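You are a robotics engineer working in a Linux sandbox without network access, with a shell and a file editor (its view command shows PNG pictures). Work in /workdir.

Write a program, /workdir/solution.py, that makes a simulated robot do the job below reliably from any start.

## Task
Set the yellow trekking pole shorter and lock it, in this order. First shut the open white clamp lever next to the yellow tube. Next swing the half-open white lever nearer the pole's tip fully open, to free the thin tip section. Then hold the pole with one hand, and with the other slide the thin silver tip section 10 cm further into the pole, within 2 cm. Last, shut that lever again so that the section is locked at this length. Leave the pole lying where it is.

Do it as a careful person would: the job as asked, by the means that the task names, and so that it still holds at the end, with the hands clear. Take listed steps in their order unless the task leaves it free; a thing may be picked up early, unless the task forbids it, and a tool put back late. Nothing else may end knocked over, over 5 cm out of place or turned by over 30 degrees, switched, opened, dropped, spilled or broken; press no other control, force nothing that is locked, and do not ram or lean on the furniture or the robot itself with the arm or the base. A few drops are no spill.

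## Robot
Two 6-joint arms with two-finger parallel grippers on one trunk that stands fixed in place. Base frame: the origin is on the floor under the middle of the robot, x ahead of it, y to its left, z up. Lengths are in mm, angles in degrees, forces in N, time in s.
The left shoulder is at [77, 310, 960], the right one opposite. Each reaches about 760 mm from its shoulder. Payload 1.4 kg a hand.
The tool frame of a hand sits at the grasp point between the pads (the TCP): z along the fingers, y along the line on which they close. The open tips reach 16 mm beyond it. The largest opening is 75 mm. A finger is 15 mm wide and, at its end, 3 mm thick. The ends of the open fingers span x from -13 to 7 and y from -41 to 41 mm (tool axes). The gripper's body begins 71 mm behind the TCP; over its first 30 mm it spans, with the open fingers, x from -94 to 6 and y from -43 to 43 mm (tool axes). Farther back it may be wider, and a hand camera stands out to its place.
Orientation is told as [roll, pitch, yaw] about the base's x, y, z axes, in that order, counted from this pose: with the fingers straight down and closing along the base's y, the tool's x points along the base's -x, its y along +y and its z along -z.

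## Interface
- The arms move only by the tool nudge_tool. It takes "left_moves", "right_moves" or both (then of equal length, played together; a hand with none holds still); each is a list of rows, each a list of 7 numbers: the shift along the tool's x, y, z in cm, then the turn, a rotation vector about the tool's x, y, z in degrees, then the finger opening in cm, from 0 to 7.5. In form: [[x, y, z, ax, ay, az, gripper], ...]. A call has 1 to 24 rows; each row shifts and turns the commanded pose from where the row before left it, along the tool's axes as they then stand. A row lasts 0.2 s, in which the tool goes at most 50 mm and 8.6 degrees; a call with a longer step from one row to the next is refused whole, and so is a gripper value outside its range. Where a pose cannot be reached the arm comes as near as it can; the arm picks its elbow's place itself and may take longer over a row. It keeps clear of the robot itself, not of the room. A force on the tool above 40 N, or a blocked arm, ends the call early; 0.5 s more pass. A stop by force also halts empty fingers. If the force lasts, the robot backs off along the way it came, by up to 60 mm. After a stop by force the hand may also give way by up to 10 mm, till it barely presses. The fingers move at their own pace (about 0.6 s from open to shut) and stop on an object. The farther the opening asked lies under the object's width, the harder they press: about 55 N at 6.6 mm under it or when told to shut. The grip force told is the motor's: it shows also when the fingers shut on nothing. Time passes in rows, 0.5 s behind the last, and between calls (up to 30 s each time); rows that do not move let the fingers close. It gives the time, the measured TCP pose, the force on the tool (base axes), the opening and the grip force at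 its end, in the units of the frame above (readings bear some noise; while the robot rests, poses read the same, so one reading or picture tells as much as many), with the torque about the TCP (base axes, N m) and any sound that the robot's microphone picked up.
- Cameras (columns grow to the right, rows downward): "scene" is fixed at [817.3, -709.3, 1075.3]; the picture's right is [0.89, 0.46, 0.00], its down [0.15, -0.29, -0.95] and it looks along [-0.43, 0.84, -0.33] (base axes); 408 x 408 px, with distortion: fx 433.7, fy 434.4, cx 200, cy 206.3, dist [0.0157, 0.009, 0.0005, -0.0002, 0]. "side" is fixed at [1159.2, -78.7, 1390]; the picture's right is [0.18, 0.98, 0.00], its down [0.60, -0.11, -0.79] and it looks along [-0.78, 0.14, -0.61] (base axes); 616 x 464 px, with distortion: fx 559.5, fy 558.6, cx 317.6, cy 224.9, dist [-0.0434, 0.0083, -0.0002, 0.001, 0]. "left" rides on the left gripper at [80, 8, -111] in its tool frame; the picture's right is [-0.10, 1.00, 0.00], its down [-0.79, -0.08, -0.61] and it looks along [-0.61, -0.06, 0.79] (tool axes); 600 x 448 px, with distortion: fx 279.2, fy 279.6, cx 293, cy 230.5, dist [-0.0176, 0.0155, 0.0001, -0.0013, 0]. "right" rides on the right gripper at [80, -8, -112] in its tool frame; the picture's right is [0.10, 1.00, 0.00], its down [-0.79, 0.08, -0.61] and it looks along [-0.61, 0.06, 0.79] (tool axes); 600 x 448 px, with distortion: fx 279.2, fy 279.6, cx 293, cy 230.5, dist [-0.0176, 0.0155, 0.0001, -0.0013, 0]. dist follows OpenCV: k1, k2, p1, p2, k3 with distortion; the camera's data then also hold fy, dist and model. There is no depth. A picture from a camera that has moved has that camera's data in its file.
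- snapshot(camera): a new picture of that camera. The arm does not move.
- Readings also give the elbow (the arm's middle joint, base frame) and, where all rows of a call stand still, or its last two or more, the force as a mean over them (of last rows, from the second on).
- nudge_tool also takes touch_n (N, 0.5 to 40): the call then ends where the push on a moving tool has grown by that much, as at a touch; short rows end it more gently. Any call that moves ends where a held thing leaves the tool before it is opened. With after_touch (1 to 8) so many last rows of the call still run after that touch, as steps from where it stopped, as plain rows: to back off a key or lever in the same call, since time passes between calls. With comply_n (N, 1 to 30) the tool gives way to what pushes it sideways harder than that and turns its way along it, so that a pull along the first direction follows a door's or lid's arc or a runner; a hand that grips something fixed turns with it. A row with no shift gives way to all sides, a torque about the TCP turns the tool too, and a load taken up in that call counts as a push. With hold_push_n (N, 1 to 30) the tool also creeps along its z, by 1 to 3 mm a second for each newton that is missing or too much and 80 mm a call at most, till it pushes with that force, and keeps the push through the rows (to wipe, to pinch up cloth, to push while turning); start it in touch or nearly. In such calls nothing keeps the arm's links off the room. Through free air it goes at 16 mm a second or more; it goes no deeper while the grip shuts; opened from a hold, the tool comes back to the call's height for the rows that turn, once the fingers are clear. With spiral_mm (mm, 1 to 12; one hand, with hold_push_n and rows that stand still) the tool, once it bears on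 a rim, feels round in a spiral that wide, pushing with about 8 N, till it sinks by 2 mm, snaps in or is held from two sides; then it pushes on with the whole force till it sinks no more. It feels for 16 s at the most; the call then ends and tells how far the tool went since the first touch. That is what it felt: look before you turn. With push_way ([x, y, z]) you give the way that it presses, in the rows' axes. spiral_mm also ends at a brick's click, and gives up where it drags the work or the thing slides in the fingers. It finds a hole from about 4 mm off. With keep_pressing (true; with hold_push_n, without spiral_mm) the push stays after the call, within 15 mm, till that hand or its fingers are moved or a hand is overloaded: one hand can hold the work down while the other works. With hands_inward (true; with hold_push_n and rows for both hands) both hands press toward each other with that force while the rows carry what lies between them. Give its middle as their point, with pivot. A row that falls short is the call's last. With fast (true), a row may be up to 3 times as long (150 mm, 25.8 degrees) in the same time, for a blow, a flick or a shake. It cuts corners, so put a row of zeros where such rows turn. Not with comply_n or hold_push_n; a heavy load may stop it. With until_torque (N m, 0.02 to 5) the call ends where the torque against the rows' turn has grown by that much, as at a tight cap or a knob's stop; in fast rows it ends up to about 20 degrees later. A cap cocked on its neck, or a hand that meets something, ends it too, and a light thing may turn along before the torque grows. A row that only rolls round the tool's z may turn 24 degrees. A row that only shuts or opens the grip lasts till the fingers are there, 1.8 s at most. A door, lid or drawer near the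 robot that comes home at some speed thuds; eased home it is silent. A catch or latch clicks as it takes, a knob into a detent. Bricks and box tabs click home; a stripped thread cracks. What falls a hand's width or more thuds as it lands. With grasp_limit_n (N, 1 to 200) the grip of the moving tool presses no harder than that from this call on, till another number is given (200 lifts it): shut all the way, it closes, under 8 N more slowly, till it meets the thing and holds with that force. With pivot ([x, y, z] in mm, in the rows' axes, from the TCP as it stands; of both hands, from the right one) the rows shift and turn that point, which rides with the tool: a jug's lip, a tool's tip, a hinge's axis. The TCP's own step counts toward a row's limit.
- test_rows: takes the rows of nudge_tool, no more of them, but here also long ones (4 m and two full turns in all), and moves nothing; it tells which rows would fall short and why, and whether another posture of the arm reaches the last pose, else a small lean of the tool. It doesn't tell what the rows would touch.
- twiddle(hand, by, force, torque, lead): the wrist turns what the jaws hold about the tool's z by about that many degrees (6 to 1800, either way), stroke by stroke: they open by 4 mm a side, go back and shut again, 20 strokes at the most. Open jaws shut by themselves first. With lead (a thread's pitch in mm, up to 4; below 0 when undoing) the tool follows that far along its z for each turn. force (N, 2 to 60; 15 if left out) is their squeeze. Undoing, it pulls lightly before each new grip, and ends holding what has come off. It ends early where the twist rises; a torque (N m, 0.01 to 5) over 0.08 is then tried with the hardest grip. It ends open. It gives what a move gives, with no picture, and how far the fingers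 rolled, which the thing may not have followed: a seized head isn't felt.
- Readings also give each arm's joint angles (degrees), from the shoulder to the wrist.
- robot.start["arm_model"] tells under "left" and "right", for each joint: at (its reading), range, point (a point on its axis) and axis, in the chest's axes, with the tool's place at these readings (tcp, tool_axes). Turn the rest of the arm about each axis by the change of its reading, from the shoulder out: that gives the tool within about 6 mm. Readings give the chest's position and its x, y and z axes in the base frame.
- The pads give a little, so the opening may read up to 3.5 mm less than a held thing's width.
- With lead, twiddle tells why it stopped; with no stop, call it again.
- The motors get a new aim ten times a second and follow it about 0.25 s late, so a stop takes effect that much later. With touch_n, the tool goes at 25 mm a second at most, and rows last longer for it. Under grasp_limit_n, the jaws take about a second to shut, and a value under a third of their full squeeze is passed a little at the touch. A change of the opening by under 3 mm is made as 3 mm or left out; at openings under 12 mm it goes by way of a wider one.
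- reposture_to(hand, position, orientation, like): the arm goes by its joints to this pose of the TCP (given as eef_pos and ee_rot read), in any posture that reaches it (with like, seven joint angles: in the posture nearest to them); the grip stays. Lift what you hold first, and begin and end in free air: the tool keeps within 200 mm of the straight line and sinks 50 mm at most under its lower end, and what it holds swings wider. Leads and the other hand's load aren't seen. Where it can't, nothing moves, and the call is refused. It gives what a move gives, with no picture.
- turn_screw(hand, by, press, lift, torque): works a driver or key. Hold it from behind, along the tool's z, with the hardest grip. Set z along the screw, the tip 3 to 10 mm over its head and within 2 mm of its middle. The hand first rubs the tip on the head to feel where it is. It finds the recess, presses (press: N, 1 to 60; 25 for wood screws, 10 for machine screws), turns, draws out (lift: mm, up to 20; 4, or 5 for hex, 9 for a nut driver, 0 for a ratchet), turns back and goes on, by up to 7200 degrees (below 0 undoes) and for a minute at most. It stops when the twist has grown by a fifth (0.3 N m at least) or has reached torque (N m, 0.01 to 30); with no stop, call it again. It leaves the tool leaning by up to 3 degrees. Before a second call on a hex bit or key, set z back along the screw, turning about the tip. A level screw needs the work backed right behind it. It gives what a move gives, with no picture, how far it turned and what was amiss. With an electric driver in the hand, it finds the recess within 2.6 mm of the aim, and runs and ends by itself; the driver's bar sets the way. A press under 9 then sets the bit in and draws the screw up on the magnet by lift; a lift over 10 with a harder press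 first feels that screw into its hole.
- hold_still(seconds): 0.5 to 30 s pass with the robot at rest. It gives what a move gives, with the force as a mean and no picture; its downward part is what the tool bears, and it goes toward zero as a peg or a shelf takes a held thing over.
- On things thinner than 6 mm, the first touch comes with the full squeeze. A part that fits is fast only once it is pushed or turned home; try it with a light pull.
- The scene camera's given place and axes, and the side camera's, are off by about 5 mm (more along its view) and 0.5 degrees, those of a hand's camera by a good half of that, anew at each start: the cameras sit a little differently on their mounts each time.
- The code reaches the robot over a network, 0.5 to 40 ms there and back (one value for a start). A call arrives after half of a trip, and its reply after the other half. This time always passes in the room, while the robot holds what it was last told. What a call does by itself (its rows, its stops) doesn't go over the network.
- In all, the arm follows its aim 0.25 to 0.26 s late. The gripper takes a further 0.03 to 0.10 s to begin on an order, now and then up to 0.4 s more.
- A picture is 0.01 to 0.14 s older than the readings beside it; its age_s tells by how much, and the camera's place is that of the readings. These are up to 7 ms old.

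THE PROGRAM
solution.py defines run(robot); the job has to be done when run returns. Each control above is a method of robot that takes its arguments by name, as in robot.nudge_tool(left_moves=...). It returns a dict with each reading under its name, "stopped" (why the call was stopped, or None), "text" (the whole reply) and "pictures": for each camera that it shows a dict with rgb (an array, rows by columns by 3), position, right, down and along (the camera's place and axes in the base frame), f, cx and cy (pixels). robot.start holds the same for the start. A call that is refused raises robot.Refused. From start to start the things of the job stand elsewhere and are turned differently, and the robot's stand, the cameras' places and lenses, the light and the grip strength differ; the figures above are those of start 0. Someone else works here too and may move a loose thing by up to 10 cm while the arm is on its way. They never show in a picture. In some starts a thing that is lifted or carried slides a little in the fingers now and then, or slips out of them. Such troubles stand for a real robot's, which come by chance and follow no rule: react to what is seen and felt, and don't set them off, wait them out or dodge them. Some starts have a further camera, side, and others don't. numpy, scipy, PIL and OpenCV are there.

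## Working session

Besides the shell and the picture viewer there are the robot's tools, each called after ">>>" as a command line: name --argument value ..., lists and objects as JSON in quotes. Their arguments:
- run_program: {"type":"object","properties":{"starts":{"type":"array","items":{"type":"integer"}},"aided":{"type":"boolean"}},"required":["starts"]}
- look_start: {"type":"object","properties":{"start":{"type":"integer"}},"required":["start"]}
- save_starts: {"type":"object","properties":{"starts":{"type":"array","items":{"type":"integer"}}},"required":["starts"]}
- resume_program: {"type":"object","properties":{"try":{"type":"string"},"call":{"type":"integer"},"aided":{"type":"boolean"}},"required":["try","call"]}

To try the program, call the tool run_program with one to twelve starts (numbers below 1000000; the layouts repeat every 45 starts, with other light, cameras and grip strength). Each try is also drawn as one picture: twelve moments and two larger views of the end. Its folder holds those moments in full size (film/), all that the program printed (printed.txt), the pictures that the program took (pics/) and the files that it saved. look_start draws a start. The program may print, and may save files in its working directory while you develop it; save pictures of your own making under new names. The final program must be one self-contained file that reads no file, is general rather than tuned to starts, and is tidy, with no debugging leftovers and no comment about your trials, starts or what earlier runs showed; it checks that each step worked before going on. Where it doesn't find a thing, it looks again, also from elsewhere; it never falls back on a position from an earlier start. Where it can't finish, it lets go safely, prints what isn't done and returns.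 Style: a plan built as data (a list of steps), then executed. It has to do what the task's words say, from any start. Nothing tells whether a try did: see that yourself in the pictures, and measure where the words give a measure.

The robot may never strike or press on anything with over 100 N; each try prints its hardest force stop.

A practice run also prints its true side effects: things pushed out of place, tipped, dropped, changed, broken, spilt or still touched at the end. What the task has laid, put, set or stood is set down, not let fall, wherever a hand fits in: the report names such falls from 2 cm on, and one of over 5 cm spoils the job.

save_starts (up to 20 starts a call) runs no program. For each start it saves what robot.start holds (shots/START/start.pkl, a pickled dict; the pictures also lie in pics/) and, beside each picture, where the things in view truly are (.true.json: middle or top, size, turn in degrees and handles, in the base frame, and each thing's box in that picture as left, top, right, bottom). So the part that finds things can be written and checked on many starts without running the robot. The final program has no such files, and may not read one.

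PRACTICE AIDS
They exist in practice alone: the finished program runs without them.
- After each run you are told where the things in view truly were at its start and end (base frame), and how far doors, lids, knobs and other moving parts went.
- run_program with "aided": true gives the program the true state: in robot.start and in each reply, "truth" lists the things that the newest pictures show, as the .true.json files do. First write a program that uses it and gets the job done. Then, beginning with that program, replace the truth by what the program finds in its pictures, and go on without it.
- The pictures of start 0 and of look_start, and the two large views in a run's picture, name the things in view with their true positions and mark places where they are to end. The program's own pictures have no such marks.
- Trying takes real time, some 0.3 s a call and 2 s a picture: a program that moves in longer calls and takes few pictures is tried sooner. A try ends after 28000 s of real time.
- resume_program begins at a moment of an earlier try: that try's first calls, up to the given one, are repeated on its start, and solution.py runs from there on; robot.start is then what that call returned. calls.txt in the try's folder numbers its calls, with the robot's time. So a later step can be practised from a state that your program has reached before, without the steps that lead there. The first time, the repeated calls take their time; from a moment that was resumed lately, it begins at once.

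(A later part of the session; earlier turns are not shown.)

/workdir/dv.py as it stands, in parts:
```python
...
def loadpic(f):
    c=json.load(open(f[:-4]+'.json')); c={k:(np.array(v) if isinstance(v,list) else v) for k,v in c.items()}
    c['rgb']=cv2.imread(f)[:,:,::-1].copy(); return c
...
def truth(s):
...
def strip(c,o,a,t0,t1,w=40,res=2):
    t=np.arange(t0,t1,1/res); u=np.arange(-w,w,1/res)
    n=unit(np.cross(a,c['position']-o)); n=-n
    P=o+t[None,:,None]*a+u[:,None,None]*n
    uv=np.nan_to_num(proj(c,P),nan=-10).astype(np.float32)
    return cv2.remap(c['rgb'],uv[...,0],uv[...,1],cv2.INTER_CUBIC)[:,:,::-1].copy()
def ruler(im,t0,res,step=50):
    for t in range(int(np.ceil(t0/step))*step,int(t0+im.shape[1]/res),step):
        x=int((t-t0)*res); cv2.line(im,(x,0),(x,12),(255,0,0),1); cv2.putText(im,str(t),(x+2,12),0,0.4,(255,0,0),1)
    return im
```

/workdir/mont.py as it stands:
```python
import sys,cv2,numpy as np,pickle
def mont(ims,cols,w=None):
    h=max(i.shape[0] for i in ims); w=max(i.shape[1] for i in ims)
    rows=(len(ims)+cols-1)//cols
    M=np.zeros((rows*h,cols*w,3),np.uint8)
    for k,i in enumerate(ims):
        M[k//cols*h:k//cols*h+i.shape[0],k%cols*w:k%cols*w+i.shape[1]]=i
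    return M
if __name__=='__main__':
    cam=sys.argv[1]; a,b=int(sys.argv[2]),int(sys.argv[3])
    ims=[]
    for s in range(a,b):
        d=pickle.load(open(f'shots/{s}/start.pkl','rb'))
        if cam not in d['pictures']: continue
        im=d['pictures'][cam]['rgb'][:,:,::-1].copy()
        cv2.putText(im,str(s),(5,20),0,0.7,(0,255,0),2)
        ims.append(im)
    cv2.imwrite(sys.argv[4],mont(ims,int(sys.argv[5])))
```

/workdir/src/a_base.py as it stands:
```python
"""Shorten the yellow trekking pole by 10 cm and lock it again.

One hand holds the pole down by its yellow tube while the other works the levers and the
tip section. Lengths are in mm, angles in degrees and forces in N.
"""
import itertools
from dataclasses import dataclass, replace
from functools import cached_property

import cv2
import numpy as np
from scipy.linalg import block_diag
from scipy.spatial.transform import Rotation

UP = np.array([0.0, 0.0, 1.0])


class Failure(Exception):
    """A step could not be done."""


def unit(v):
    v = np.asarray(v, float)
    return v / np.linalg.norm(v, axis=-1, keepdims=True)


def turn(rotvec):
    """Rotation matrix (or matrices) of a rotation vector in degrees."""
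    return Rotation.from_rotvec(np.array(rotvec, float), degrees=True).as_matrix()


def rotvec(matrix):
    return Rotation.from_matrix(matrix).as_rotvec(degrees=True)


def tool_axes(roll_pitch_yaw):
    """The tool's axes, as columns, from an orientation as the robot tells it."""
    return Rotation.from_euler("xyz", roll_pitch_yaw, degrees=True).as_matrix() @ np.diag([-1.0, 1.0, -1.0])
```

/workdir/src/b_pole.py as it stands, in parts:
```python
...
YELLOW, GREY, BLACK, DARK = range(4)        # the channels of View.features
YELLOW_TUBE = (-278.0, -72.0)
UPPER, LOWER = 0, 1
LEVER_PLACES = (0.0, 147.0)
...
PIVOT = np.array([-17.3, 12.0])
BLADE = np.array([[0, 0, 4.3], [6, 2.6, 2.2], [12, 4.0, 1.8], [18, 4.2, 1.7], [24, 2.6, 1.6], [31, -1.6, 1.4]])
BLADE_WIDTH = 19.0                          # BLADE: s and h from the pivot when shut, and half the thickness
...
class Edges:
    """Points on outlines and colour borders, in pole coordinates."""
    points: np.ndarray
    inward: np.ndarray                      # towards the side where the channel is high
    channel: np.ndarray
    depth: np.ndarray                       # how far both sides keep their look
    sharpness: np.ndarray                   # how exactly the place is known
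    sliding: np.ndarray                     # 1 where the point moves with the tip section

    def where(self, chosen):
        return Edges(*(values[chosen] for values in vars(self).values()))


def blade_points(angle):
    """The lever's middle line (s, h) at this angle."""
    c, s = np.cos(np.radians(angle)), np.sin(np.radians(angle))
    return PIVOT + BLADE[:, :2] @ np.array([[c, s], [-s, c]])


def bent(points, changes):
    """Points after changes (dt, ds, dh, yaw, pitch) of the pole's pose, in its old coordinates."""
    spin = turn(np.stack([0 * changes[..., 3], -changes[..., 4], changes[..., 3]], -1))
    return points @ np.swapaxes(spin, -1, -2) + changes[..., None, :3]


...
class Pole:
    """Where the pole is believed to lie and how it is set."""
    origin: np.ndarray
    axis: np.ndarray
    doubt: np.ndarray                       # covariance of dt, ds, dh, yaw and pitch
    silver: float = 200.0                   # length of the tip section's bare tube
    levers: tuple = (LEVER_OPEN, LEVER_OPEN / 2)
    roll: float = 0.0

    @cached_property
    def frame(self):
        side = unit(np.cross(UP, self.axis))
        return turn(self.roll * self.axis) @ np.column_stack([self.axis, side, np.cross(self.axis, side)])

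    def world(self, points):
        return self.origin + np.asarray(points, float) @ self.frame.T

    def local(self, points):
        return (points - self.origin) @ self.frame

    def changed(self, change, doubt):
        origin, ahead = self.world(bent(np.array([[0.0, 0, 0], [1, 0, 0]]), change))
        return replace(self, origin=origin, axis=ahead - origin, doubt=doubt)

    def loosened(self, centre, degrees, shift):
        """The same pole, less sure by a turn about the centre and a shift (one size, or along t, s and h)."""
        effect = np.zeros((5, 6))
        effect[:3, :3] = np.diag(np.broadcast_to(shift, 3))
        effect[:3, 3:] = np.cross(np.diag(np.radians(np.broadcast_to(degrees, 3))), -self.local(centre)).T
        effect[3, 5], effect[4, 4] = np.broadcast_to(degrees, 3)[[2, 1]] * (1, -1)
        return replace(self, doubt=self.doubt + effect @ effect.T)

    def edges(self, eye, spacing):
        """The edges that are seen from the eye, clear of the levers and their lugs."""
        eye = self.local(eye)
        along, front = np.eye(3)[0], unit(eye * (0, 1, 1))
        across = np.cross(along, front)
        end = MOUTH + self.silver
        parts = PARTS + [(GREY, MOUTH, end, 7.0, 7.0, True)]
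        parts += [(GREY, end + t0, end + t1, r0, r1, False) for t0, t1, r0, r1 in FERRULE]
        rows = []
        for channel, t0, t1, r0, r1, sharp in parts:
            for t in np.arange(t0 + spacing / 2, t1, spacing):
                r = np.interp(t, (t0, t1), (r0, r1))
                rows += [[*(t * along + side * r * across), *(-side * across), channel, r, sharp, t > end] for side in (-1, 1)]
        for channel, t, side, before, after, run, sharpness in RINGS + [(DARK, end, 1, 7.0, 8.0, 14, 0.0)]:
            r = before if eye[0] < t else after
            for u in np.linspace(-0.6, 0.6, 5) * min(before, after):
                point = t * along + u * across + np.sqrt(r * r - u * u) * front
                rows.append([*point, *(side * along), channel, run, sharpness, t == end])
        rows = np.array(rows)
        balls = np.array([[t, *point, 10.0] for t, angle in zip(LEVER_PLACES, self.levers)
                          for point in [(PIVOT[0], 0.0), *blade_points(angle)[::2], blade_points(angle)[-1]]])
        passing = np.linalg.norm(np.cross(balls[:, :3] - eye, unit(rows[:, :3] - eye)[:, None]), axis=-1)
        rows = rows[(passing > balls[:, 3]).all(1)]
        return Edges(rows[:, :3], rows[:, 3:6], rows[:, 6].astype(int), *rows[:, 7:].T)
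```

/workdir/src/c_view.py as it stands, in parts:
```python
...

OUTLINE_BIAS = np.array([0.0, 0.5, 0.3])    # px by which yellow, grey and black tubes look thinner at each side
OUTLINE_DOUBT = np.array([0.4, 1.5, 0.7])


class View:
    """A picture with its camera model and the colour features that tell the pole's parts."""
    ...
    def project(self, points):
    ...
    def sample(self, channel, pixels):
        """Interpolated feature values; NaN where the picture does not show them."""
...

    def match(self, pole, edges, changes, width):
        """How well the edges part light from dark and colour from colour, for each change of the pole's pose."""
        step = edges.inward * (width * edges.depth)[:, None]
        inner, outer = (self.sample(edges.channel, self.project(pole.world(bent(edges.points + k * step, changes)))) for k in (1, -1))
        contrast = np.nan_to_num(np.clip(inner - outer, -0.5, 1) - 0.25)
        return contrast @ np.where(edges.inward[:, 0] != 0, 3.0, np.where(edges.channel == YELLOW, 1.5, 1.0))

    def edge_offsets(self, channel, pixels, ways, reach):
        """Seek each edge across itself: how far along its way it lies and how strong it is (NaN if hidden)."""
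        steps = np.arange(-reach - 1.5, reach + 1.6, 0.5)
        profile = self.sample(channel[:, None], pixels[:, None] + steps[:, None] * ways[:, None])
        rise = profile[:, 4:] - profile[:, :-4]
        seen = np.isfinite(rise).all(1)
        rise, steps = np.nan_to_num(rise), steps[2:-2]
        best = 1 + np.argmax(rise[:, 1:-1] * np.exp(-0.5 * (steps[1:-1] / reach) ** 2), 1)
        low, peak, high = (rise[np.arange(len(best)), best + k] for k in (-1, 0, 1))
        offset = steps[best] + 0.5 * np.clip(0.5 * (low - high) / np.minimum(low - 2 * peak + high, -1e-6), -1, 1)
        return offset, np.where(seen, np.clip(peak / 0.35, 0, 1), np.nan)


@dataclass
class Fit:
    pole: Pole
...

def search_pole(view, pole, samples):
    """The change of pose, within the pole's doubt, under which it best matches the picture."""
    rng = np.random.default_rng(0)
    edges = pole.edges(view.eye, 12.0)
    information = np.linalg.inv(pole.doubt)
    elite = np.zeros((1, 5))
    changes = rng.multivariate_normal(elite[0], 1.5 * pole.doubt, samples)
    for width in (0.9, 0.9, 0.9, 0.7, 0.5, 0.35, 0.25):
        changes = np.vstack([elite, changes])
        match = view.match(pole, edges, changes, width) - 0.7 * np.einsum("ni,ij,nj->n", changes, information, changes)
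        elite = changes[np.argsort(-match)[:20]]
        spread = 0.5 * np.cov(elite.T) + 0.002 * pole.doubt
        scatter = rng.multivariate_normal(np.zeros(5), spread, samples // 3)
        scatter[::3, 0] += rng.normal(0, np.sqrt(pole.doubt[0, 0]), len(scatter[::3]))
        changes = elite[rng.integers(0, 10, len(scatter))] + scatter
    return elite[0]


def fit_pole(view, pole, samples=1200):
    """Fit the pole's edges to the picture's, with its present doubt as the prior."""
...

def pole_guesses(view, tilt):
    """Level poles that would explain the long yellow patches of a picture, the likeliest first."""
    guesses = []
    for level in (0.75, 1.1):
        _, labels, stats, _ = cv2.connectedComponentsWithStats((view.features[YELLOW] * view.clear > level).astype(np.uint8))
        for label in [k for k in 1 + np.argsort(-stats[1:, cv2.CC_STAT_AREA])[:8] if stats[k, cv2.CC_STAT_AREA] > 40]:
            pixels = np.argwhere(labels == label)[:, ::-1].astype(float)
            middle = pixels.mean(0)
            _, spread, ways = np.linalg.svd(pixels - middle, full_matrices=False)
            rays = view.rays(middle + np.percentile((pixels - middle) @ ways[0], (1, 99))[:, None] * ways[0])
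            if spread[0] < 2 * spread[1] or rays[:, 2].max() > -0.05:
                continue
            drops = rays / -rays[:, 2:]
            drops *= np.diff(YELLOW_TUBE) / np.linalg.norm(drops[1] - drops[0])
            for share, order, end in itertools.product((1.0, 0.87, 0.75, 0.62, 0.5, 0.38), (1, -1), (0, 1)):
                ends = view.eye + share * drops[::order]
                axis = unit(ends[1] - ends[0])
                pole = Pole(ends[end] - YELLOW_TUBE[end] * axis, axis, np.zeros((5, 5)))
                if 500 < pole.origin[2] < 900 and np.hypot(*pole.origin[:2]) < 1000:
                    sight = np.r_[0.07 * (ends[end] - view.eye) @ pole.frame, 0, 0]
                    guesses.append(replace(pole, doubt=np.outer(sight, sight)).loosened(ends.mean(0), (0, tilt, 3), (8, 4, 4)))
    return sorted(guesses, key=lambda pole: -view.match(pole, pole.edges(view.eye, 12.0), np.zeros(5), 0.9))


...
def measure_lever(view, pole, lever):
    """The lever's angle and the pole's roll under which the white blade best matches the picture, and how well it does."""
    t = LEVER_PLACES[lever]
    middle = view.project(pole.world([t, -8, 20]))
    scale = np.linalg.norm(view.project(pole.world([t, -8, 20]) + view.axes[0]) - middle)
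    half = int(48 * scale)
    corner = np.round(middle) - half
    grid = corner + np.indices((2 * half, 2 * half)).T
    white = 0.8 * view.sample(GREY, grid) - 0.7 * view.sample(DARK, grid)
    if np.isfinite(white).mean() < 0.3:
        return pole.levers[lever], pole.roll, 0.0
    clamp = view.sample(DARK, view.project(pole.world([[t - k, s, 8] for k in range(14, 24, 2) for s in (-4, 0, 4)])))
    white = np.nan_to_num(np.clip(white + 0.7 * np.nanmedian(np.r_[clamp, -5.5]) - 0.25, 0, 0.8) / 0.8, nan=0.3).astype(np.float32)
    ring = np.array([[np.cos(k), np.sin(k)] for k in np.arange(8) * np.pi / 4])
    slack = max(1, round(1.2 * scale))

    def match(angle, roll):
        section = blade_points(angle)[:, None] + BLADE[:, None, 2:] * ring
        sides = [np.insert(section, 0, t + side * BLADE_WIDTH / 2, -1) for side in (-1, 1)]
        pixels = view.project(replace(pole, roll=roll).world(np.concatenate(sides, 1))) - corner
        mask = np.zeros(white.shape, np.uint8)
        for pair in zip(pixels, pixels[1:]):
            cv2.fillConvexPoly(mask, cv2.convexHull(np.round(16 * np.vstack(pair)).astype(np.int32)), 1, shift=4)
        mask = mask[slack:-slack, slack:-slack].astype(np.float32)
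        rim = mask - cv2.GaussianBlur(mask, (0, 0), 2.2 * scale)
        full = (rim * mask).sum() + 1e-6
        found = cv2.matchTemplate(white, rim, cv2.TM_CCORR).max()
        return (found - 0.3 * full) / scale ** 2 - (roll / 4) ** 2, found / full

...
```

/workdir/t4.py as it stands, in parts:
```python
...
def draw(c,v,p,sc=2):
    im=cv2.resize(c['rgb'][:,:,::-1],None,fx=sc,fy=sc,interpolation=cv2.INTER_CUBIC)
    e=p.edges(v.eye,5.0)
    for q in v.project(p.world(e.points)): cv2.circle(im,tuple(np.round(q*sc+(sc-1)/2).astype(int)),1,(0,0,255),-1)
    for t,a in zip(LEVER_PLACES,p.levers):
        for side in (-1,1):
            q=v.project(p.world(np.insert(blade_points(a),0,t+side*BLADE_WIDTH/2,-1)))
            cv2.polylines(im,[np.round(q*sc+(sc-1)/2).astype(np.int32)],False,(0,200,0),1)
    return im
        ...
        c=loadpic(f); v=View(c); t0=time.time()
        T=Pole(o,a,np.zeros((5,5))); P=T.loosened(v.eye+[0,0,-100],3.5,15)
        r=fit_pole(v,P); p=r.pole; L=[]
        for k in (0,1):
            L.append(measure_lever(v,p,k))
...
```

```bash
cd /workdir && python - <<'EOF'
s=open('src/c_view.py').read()
s=s.replace("""    t = LEVER_PLACES[lever]
    middle = view.project(pole.world([t, -8, 20]))
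    scale = np.linalg.norm(view.project(pole.world([t, -8, 20]) + view.axes[0]) - middle)
""","""    t = LEVER_PLACES[lever]
    middle = view.project(pole.world([t, -8, 20]))
    if np.isnan(view.sample(DARK, middle)):
        return pole.levers[lever], pole.roll, 0.0
    scale = view.focal[0] / ((pole.world([t, -8, 20]) - view.eye) @ view.axes[2])
""").replace("""    if np.isfinite(white).mean() < 0.3:
        return pole.levers[lever], pole.roll, 0.0
""","")
open('src/c_view.py','w').write(s)
EOF
python t4.py
```

```text
start10 002_left 48 0.90 [ -8.1  -6.9 -18.2] [-2.  -0.6] [ 3.6  1.2 12.2  0.3  2.9] ['110/0/0.00', '55/0/0.00'] 0.2s
start10 004_left 38 0.81 [-10.6  -4.4 -14.7] [-2.2  0.5] [ 3.6  1.1 10.6  0.3  2.8] ['110/0/0.00', '55/0/0.00'] 0.2s
start10 008_left 35 0.89 [ -8.6  -3.7 -15.4] [-2.4 -0.2] [ 3.3  1.2 10.6  0.3  2.7] ['110/0/0.00', '55/0/0.00'] 0.2s
start10 010_left 35 0.91 [ -7.3  -4.4 -17. ] [-2.6 -0.6] [ 3.1  1.3 11.   0.3  2.7] ['110/0/0.00', '55/0/0.00'] 0.2s
start10 012_right 91 0.83 [ 12.1  -2.4 -14. ] [-5.4  3.3] [0.5 0.4 1.  0.1 0.3] ['105/0/0.27', '70/-3/0.27'] 0.4s
start10 015_right 90 0.75 [ 11.5   4.4 -14.1] [-6.5  3.4] [0.6 0.5 0.8 0.2 0.2] ['110/3/-0.00', '65/-6/0.27'] 0.4s
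start10 017_right 69 0.78 [ 16.2   8.9 -19. ] [-5.1  2. ] [0.4 0.4 0.7 0.1 0.2] ['110/3/-0.00', '110/0/0.15'] 0.4s
start10 019_right 60 0.84 [ 6.8  2.  -9.3] [-5.8  2.6] [0.3 0.6 1.3 0.3 0.7] ['0/0/0.38', '60/-6/0.26'] 0.5s
start10 021_right 60 0.84 [  6.4   4.5 -10.9] [-6.1  4.1] [0.4 0.5 1.2 0.2 0.7] ['0/0/0.45', '30/0/0.18'] 0.5s
start10 023_right 52 0.76 [12.9 -0.5 -3.7] [-6.6  4.6] [0.4 0.5 1.2 0.2 0.6] ['105/-3/0.10', '55/0/0.00'] 0.3s
start10 026_right 53 0.78 [ 12.7   7.1 -18. ] [-5.3  2.6] [0.4 0.5 1.2 0.2 0.6] ['110/0/0.00', '90/0/0.09'] 0.5s
start10 028_right 56 0.82 [  5.6   3.5 -10.7] [-5.5  3.3] [0.3 0.4 1.1 0.2 0.6] ['0/0/0.47', '70/0/0.06'] 0.5s
start10 030_right 50 0.75 [ 11.2   5.4 -16.7] [-4.7  1.8] [0.4 0.5 1.3 0.2 0.6] ['110/0/0.00', '65/0/0.04'] 0.5s
start10 032_right 48 0.75 [ 4.5 -4.2  0.5] [-7.   5.9] [0.3 0.4 1.1 0.2 0.7] ['0/-3/0.41', '55/0/0.00'] 0.3s
start10 034_right 53 0.81 [ 3.7  0.4 -9.2] [-5.3  2.4] [0.4 0.5 1.1 0.2 0.6] ['0/0/0.41', '55/0/0.00'] 0.3s
start10 037_right 48 0.74 [ 4.5 -4.3  0.1] [-7.   5.9] [0.3 0.4 1.1 0.2 0.6] ['0/-3/0.41', '55/0/0.00'] 0.3s
start10 039_right 49 0.77 [ 11.2   5.  -17.6] [-4.6  1.9] [0.4 0.5 1.2 0.2 0.6] ['105/0/0.04', '55/0/0.00'] 0.3s
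start10 041_right 49 0.75 [ 10.7   4.9 -15. ] [-4.7  2. ] [0.3 0.4 1.2 0.2 0.6] ['105/0/0.04', '55/0/0.00'] 0.3s
start10 044_right 62 0.88 [ 5.   1.1 -9.1] [-5.4  3.4] [0.4 0.4 1.2 0.1 0.6] ['5/0/0.58', '65/-3/0.28'] 0.5s
start3 003_right 44 0.55 [ -6.4   3.4 -23.2] [-1.  -1.8] [6.6 0.5 5.1 0.1 0.7] ['95/0/0.10', '80/0/0.00'] 0.3s
start3 005_right 63 0.56 [-0.7 -2.8 11.1] [-1.7  3.1] [0.7 0.7 0.9 0.2 0.5] ['0/-3/0.02', '40/0/0.05'] 0.3s
start3 011_left 83 0.87 [-8.8 -6.5 -2.2] [-0.1 -4.6] [0.6 0.9 2.1 0.2 0.4] ['55/0/0.26', '55/0/0.00'] 0.3s
start3 013_left 80 0.89 [-8.2 -7.1 -2. ] [-0.5 -4.2] [0.3 0.4 0.5 0.1 0.1] ['45/0/0.31', '55/0/0.00'] 0.4s
start3 018_left 75 0.85 [-11.3  -6.5   0.9] [ 1.2 -0. ] [0.5 0.4 1.1 0.1 0.5] ['110/0/0.55', '60/-3/0.45'] 0.4s
start3 020_left 44 0.78 [-23.6 -11.2 -11.1] [-1.4 -5.3] [1.7 1.1 2.1 0.3 0.7] ['110/0/0.50', '60/0/0.25'] 0.4s
start3 025_left 27 0.42 [  0.3  -8.  -18.6] [0.9 2.6] [6.8 1.  4.7 0.2 1.1] ['100/0/-0.00', '70/-3/0.22'] 0.3s
start3 027_left 10 0.58 [-22.6 -10.2  41.9] [ 1.4 -4.6] [8.  1.4 2.4 0.3 0.8] ['110/0/0.00', '0/0/0.00'] 0.3s
start1 003_right 60 0.50 [  5.  -29.3  33.2] [-3.4  6.9] [0.7 0.6 1.  0.2 0.7] ['100/0/0.23', '5/0/0.00'] 0.3s
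start1 005_right 62 0.41 [ 12.1 -19.9  26.7] [-3.9  4.8] [2.7 0.8 1.2 0.2 0.5] ['0/0/0.00', '85/0/0.06'] 0.3s
start1 011_left 56 0.39 [ -8.6 -12.4   6.3] [-3.6 -1. ] [0.8 0.9 1.4 0.7 1. ] ['60/0/0.04', '40/3/0.04'] 0.4s
start1 013_left 50 0.61 [-10.2 -14.7   0.6] [-2.2  0.5] [1.1 1.1 1.  0.9 0.9] ['40/0/0.01', '30/0/-0.00'] 0.5s
start1 018_left 53 0.51 [ 2.7  9.6 15.9] [-3.8 -1.5] [6.  0.8 3.3 0.2 1. ] ['60/0/0.05', '55/-6/0.29'] 0.4s
start1 020_left 19 0.49 [1.5 8.2 7.5] [-2.6 -0.2] [6.  1.2 2.2 0.2 0.7] ['105/0/0.04', '35/0/0.02'] 0.4s
```

```bash
cd /workdir && python - <<'EOF'
import cv2,numpy as np
from mont import mont
L=[('start10_012_right',0,200),('start10_023_right',0,150),('start10_044_right',0,120),('start3_013_left',0,50),('start1_013_left',0,50),('start1_018_left',0,50)]
ims=[cv2.imread(f'v/f_{n}.png')[y:y+420,:] for n,x,y in L]
cv2.imwrite('v/m1.png',cv2.resize(mont(ims,2),None,fx=0.83,fy=0.83,interpolation=cv2.INTER_AREA))
EOF
```

```text
(no output)
```

View /workdir/v/m1.png

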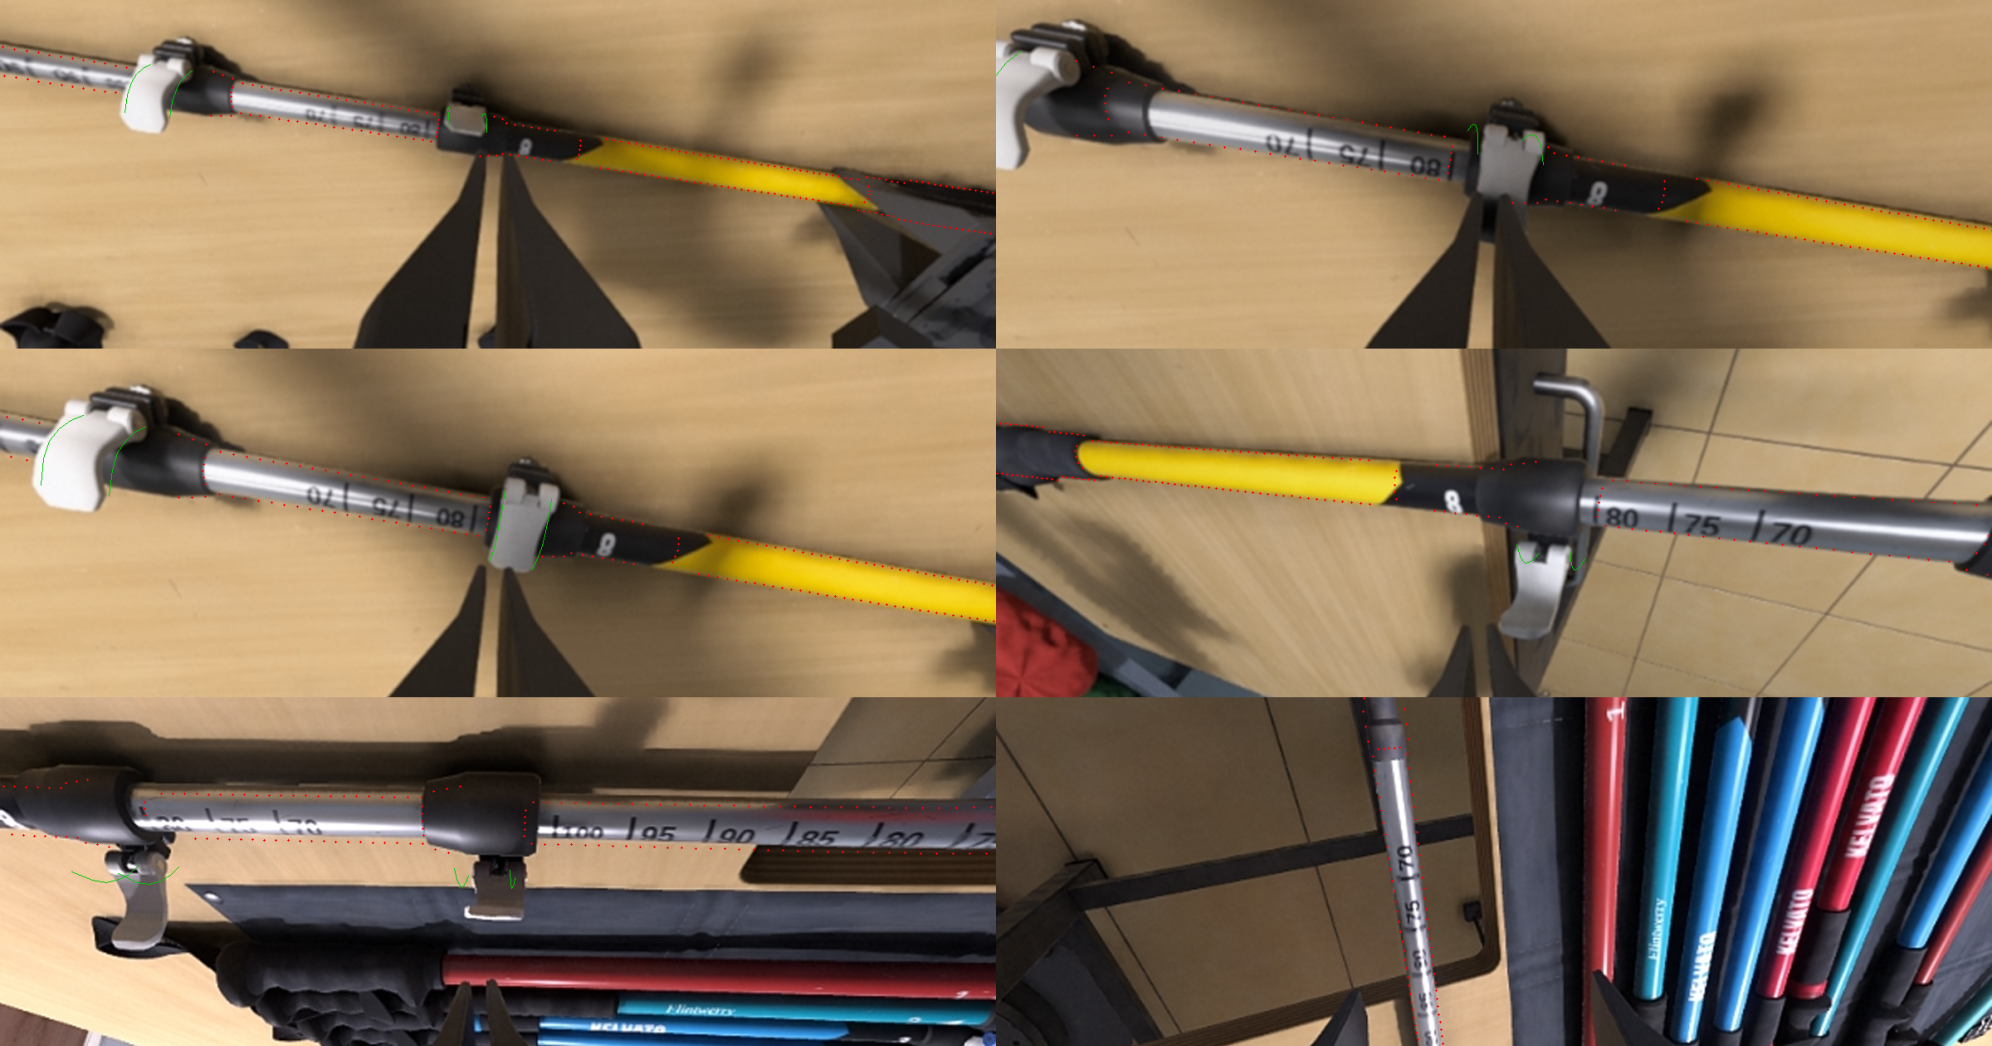

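```bash
cd /workdir && cat > t10.py <<'EOF'
from t4 import *
# hand-set 1-D calibration: strips under the fitted line
ims=[]
for run,s,n,t0,t1 in [('010_start1',1,'013_left',-60,290),('010_start3',3,'020_left',-100,250),('009_start10',10,'044_right',-140,210),('010_start3',3,'011_left',-200,150)]:
    o,a=truth(s); c=loadpic(f'runs/{run}/pics/{n}.png'); v=View(c)
    p=fit_pole(v,Pole(o,a,np.zeros((5,5))).loosened(v.eye+[0,0,-100],3.5,15)).pole
    fr=unit(v.eye-p.origin-((v.eye-p.origin)@p.axis)*p.axis)
    im=strip(c,p.origin+7.5*fr,p.axis,t0,t1,w=22,res=5); ruler(im,t0,5,10); ims.append(im)
    print(n,p.local(v.eye).round())
cv2.imwrite('v/m1.png',np.vstack(ims))
EOF
python t10.py
```

```text
013_left [169. 151. 115.]
020_left [166. 107. 206.]
044_right [ 37. -78. 188.]
011_left [ 38. 117. 214.]
```

View /workdir/v/m1.png

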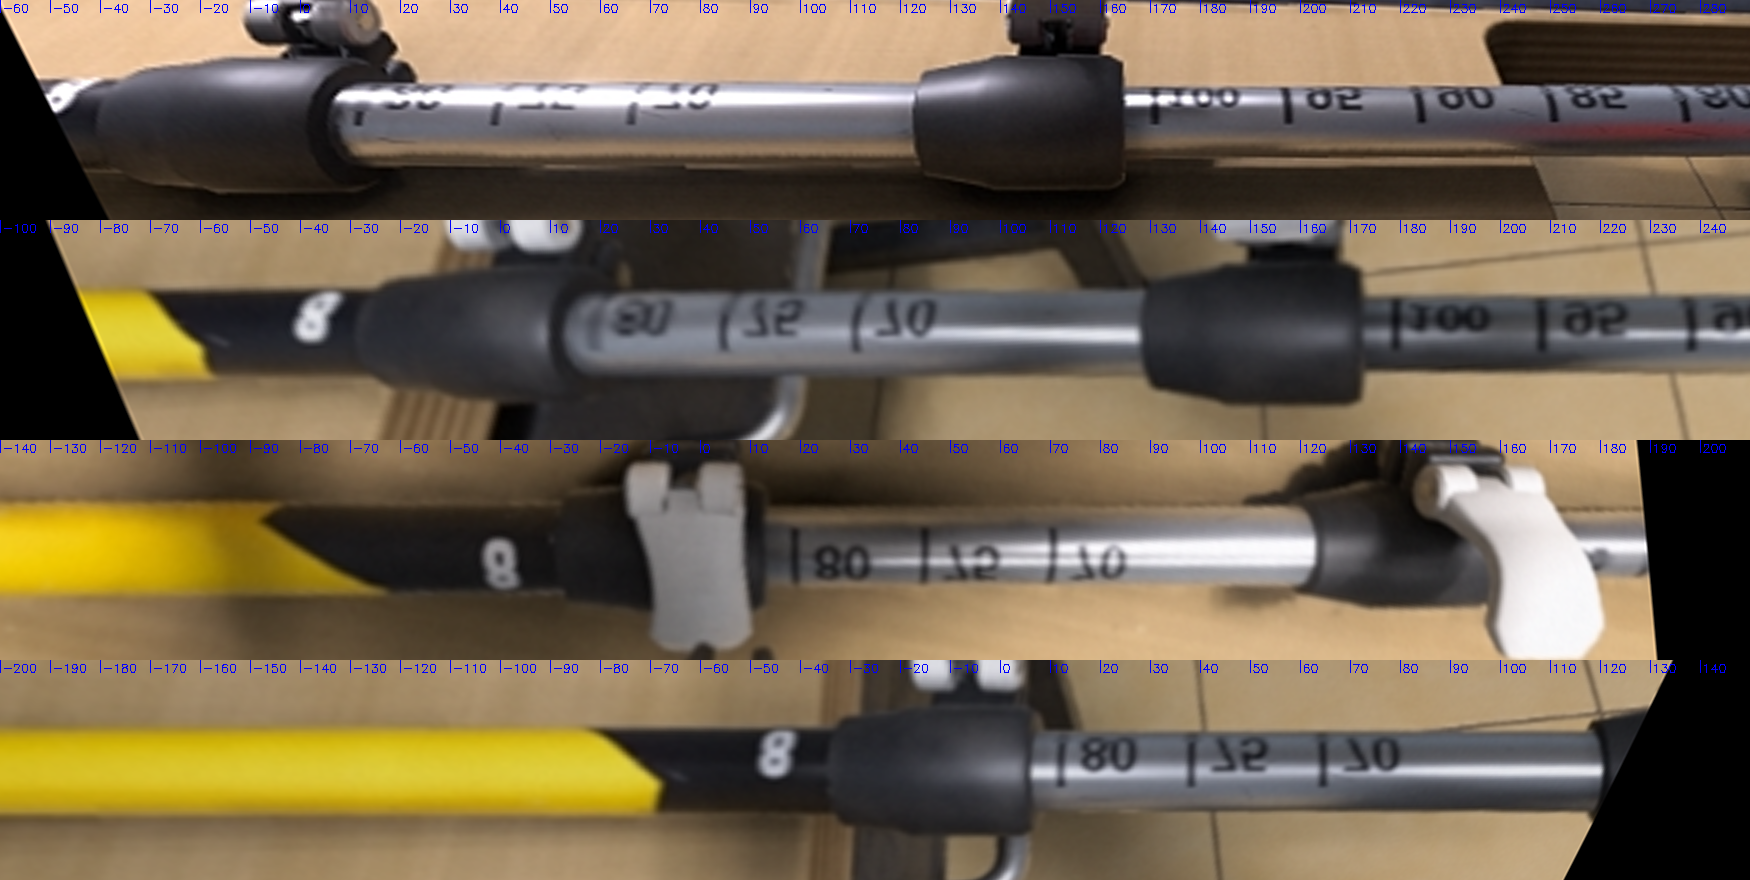

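```bash
cd /workdir && python - <<'EOF'
s=open('src/b_pole.py').read()
a=s.index("BLADE = "); b=s.index("@dataclass\nclass Edges")
s=s[:a]+'''BLADE = np.array([                          # s and h from the pivot when shut, half thickness, half width
    [0, 0, 4.3, 10.5], [6, 2.6, 2.2, 9.3], [12, 4.0, 1.8, 8.4], [18, 4.2, 1.7, 8.6], [24, 2.6, 1.6, 8.8], [31, -1.6, 1.4, 8.0]])
MOUTH = 160.0                               # where the tip section leaves the lower clamp
PARTS = [                                   # look, from t, to t, radius there and there, how sharp the outline is
    (BLACK, -465, -315, 15.0, 14.0, 0),
    (BLACK, -315, -278, 12.0, 11.5, 1),
    (YELLOW, -278, -88, 9.0, 9.0, 1),
    (BLACK, -58, -26, 9.0, 9.0, 1),
    (BLACK, -26, -9, 10.5, 13.2, 1),
    (BLACK, -9, 12, 13.2, 13.2, 1),
    (GREY, 13, 120.5, 8.0, 8.0, 1),
    (BLACK, 120.5, 138, 9.5, 12.2, 1),
    (BLACK, 138, 159, 12.2, 12.2, 1),
]
FERRULE = [(0, 14, 8.0, 8.0), (14, 70, 7.0, 4.0)]
RINGS = [                                   # channel, t, its side, radius before and after, clear run, sharpness
    (YELLOW, -278.0, 1, 11.5, 9.0, 30, 2.0),
    (YELLOW, YELLOW_TUBE[1], -1, 9.0, 9.0, 30, 0.5),
    (DARK, 13.0, -1, 12.5, 8.0, 20, 2.0),
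    (DARK, 120.5, 1, 8.0, 9.5, 14, 3.0),
    (DARK, MOUTH, -1, 11.5, 7.0, 20, 2.0),
] + [(DARK, t - 0.7 * side, side, 8.0, 8.0, 0.9, 1.0) for t in (18.5, 43.5, 68.5) for side in (-1, 1)]
ZIGZAG = ((-75, 105), (-13, 13))            # the yellow ends in a slant: angle from the top, and shift along t


'''+s[b:]
a=s.index("    def edges(self"); 
s=s[:a]+'''    def edges(self, eye, spacing):
        """The edges that are seen from the eye, clear of the levers, their lugs and the holding hand."""
        eye = self.local(eye)
        along, front = np.eye(3)[0], unit(eye * (0, 1, 1))
        across = np.cross(along, front)
        end = MOUTH + self.silver
        parts = PARTS + [(GREY, MOUTH, end, 7.0, 7.0, 1)]
        parts += [(GREY, end + t0, end + t1, r0, r1, 0) for t0, t1, r0, r1 in FERRULE]
        rows = []
        for channel, t0, t1, r0, r1, sharpness in parts:
            for t in np.arange(t0 + spacing / 2, t1, spacing):
                r = np.interp(t, (t0, t1), (r0, r1))
                rows += [[*(t * along + side * r * across), *(-side * across), channel, r, sharpness] for side in (-1, 1)]
        for channel, t, side, before, after, run, sharpness in RINGS + [(DARK, end, 1, 7.0, 8.0, 14, 0)]:
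            r = before if eye[0] < t else after
            for u in np.linspace(-0.6, 0.6, 5) * min(before, after):
                point = t * along + u * across + np.sqrt(r * r - u * u) * front
                around = np.degrees(np.arctan2(point[1], point[2]))
                if t == YELLOW_TUBE[1]:
                    point[0] += np.interp(around, *ZIGZAG, period=360)
                if run > 1 or abs(around) < 45:
                    rows.append([*point, *(side * along), channel, run, sharpness])
        rows = np.array(rows)
        balls = np.array([[t, *point, 10.0] for t, angle in zip(LEVER_PLACES, self.levers)
                          for point in [(PIVOT[0], 0.0), *blade_points(angle)[::2], blade_points(angle)[-1]]])
        passing = np.linalg.norm(np.cross(balls[:, :3] - eye, unit(rows[:, :3] - eye)[:, None]), axis=-1)
        behind = (balls[:, :3] - eye) @ unit(rows[:, :3] - eye).T > np.linalg.norm(rows[:, :3] - eye, axis=1)
        clear = (passing > balls[:, 3]) | (behind.T & (rows[:, 3:4] != 0))
        rows = rows[clear.all(1) & (rows[:, 0] > self.bare_from)]
        return Edges(rows[:, :3], rows[:, 3:6], rows[:, 6].astype(int), rows[:, 7], rows[:, 8])

'''
s=s.replace("""    sliding: np.ndarray                     # 1 where the point moves with the tip section
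""","""
    @property
    def rings(self):
        return self.inward[:, 0] != 0
""").replace("""    roll: float = 0.0
""","""    roll: float = 0.0
    bare_from: float = -np.inf              # before this t a hand may cover it
""").replace("YELLOW_TUBE = (-278.0, -72.0)","YELLOW_TUBE = (-278.0, -71.0)")
open('src/b_pole.py','w').write(s)

s=open('src/c_view.py').read()
s=s.replace('''OUTLINE_BIAS = np.array([0.0, 0.5, 0.3])    # px by which yellow, grey and black tubes look thinner at each side
OUTLINE_DOUBT = np.array([0.4, 1.5, 0.7])


''','')
a=s.index("    def match(self"); b=s.index("    def edge_offsets")
s=s[:a]+'''    def contrast(self, pole, edges, changes, depth):
        """For each change of the pole's pose: by how much each edge's channel is higher at this depth inside than outside."""
        step = edges.inward * depth[:, None]
        inner, outer = (self.sample(edges.channel, self.project(pole.world(bent(edges.points + k * step, changes)))) for k in (1, -1))
        return inner - outer

    def match(self, pole, edges, changes, width):
        """How well the pole as a whole fits; the wider, the more roughly it is judged."""
        contrast = np.clip(self.contrast(pole, edges, changes, width * edges.depth), -0.5, 1) - 0.25
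        return np.nan_to_num(contrast) @ (np.where(edges.rings, 3.0, np.where(edges.channel == YELLOW, 1.5, 1.0)) * (edges.depth > 1))

    def ring_match(self, pole, rings, changes):
        """How exactly the colour borders and scale marks fit."""
        contrast = sum(np.nan_to_num(np.tanh(self.contrast(pole, rings, changes, np.minimum(rings.depth, depth))) - 0.1)
                       for depth in (1, 2, 4, 8))
        return contrast @ np.where(rings.depth > 1, 0.6, 0.25)

'''+s[b:]
a=s.index("def search_pole"); b=s.index("def pole_guesses")
s=s[:a]+'''def search(scores, mean, doubt, samples):
    """The change of pose, drawn about the mean, that does best under the scores, which are applied in turn."""
    rng = np.random.default_rng(0)
    information = np.linalg.inv(doubt)
    elite = mean[None]
    changes = rng.multivariate_normal(mean, 1.5 * doubt, samples)
    for score in scores:
        changes = np.vstack([elite, changes])
        merit = score(changes) - 0.6 * np.einsum("ni,ij,nj->n", changes - mean, information, changes - mean)
        elite = changes[np.argsort(-merit)[:20]]
        scatter = rng.multivariate_normal(np.zeros(5), 0.5 * np.cov(elite.T) + 0.002 * doubt, samples // 3)
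        scatter[::3, 0] += rng.normal(0, np.sqrt(doubt[0, 0]), len(scatter[::3]))
        changes = elite[rng.integers(0, 10, len(scatter))] + scatter
    return elite[0]


def align_edges(view, pole, edges, change, reaches):
    """Least-squares fit of the edges to the picture's. Gives the change, its covariance and how well each was found.

    Each side of each kind of tube may look thinner than it is: blur does that, and bare metal mirrors the table.
    """
    across = np.cross(np.eye(3)[0], unit(pole.local(view.eye) * (0, 1, 1)))
    kinds = list(itertools.product((YELLOW, GREY, BLACK), (-1, 1)))
    thinning = np.column_stack([(edges.channel == channel) & (side * edges.inward @ across > 0.5) for channel, side in kinds])
    scale = view.focal[0] / max(np.linalg.norm(pole.local(view.eye)[1:]), 100)
    mirrored = np.array([(channel == GREY) * 0.6 * scale * (1 + side * across[2]) ** 2 for channel, side in kinds])
    mean = np.r_[np.zeros(5), 0.1 + 0.7 * mirrored]
    prior = block_diag(np.linalg.inv(pole.doubt), np.diag((0.4 + mirrored) ** -2))
    state = np.r_[change, mean[5:]]
    for reach in reaches:
        nudged = view.project(pole.world(bent(edges.points, state[:5] + np.vstack([np.zeros(5), 0.05 * np.eye(5)]))))
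        ways = unit(view.project(pole.world(bent(edges.points + 0.5 * edges.inward, state[:5]))) - nudged[0] + 1e-9)
        jacobian = np.hstack([((nudged[1:] - nudged[0]) * ways).sum(-1).T / 0.05, thinning])
        offset, strength = view.edge_offsets(edges.channel, nudged[0] + (thinning @ state[5:])[:, None] * ways, ways, reach)
        step = np.zeros(len(state))
        for _ in range(4):
            miss = offset - jacobian @ step
            weight = 0.25 * np.nan_to_num(strength) * edges.sharpness / (1 + (miss / (0.4 * reach)) ** 2) ** 2
            information = prior + jacobian.T @ (weight[:, None] * jacobian)
            step = np.linalg.solve(information, jacobian.T @ (weight * offset) + prior @ (mean - state))
        state = state + step
    return state[:5], np.linalg.inv(information)[:5, :5], strength * (np.abs(miss) < 1.5)


def fit_pole(view, pole, samples=1200):
    """Fit the pole to a picture, with its present doubt as the prior: roughly, then its outline, then along itself."""
    rough = pole.edges(view.eye, 12.0)
    scores = [partial(view.match, pole, rough, width=width) for width in (0.9, 0.9, 0.9, 0.7, 0.5, 0.35)]
    change = search(scores, np.zeros(5), pole.doubt, samples)
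    edges = pole.changed(change, pole.doubt).edges(view.eye, 5.0)
    edges = edges.where(edges.sharpness > 0)
    outline, doubt, _ = align_edges(view, pole, edges.where(~edges.rings), change, (5, 4, 3))
    change = search([partial(view.ring_match, pole, edges.where(edges.rings))] * 5, outline, 2 * doubt, 2 * samples)
    change, doubt, found = align_edges(view, pole, edges, change, (3, 2.5, 2, 2))
    fitted = pole.changed(change, doubt)
    match = view.match(fitted, fitted.edges(view.eye, 12.0), np.zeros(5), 0.6)
    return Fit(fitted, match, np.nansum(found) / max(np.isfinite(found).sum(), 40), np.nansum(found[edges.channel == YELLOW]))


'''+s[b:]
s=s.replace("""        section = blade_points(angle)[:, None] + BLADE[:, None, 2:] * ring
        sides = [np.insert(section, 0, t + side * BLADE_WIDTH / 2, -1) for side in (-1, 1)]
""","""        section = blade_points(angle)[:, None] + BLADE[:, None, 2:3] * ring
        sides = [np.dstack([np.repeat(t + side * BLADE[:, 3:], len(ring), 1), section]) for side in (-1, 1)]
""")
open('src/c_view.py','w').write(s)
s=open('src/a_base.py').read()
s=s.replace("import cached_property","import cached_property, partial")
open('src/a_base.py','w').write(s)
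s=open('t4.py').read()
s=s.replace("np.insert(blade_points(a),0,t+side*BLADE_WIDTH/2,-1)","np.column_stack([t+side*BLADE[:,3],blade_points(a)])")
s=s.replace("P=T.loosened(v.eye+[0,0,-100],3.5,15)","P=T.loosened(v.eye+[0,0,-100],3.5,15)\n        if s==10 and 'right' in n: P=replace(P,bare_from=-190)\n        if s==10 and 'left' in n or n[:3] in('003','005') or s==10 and 17<int(n[:3])<42 and int(n[:3]) not in (23,32): continue")
open('t4.py','w').write(s)
EOF
python t4.py; python - <<'EOF'
import cv2,numpy as np
from mont import mont
L=[('start10_012_right',0,200),('start10_023_right',0,150),('start3_020_left',0,120),('start3_013_left',0,50),('start1_013_left',0,50),('start1_011_left',0,50)]
ims=[cv2.imread(f'/workdir/v/f_{n}.png')[y:y+420,:] for n,x,y in L]
cv2.imwrite('/workdir/v/m1.png',cv2.resize(mont(ims,2),None,fx=0.8,fy=0.8,interpolation=cv2.INTER_AREA))
EOF
```

```text
start10 012_right 64 0.81 [11.2 -7.5 -6.7] [-4.9  1.9] [0.8 1.7 3.3 0.6 1.5] ['100/0/0.21', '55/-3/0.35'] 0.7s
start10 015_right 64 0.69 [10.4 -3.4 -4.2] [-4.1  0.4] [0.6 1.9 2.5 0.9 1.2] ['110/3/-0.00', '65/-6/0.37'] 0.6s
start10 017_right 65 0.84 [ 9.4  0.3 -6.4] [-5.4  2.3] [0.4 1.  1.5 0.5 0.8] ['110/0/0.00', '65/-6/0.39'] 0.6s
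start10 023_right 50 0.82 [ 6.7  2.  -7. ] [-5.8  3.1] [0.3 0.5 1.3 0.3 0.7] ['5/0/0.47', '70/0/0.15'] 0.8s
start10 032_right 49 0.81 [ 4.6  0.1 -7.1] [-5.4  2.9] [0.3 0.5 1.1 0.2 0.6] ['0/-3/0.43', '55/0/0.00'] 0.7s
start10 044_right 52 0.86 [ 5.6 -1.  -5.6] [-5.4  3.1] [0.4 0.6 1.8 0.3 0.9] ['5/0/0.60', '65/-6/0.36'] 0.8s
start3 011_left 89 0.91 [-13.   -1.5   6.4] [ 1.3 -2.2] [0.2 0.4 0.7 0.1 0.2] ['110/6/0.68', '55/0/0.00'] 0.6s
start3 013_left 86 0.71 [-11.7  -0.4   6.5] [ 1.4 -2.4] [0.2 0.4 0.5 0.1 0.2] ['110/3/0.55', '55/0/0.00'] 0.6s
start3 018_left 71 0.86 [-9.9 -5.6  3.4] [ 0.4 -2.4] [0.5 0.5 1.3 0.1 0.6] ['110/0/0.58', '55/3/0.55'] 0.8s
start3 020_left 53 0.70 [-10.6  -8.4  -5.6] [-1.1 -5.1] [0.6 0.6 1.1 0.2 0.5] ['105/-6/0.25', '55/3/0.52'] 1.0s
start3 025_left 6 0.27 [-30.2 -11.2  26.6] [ 1.3 -2.3] [8.2 1.9 4.4 0.3 1.2] ['55/0/0.01', '50/0/0.02'] 0.9s
start3 027_left 10 0.50 [-23.4 -10.5  42. ] [ 1.4 -4.8] [7.5 1.7 2.3 0.3 0.8] ['110/0/0.00', '0/0/0.00'] 0.7s
start1 011_left 55 0.58 [-4.5 -6.8  7. ] [-2.8  0.1] [0.4 0.8 1.1 0.3 0.5] ['105/0/0.07', '50/3/0.13'] 0.8s
start1 013_left 54 0.51 [ -7.  -10.4   1.2] [-2.9 -0. ] [0.5 0.8 0.9 0.3 0.4] ['40/3/0.04', '30/0/-0.00'] 0.5s
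start1 018_left 41 0.47 [-3.7  7.3  4.9] [-3.4  0.2] [6.1 1.3 3.4 0.3 1. ] ['65/0/0.06', '55/-6/0.28'] 0.6s
start1 020_left 30 0.42 [-7.1  5.8 -6.9] [-2.   2.6] [5.8 1.4 2.6 0.2 0.7] ['30/0/-0.02', '15/0/0.04'] 0.8s
```

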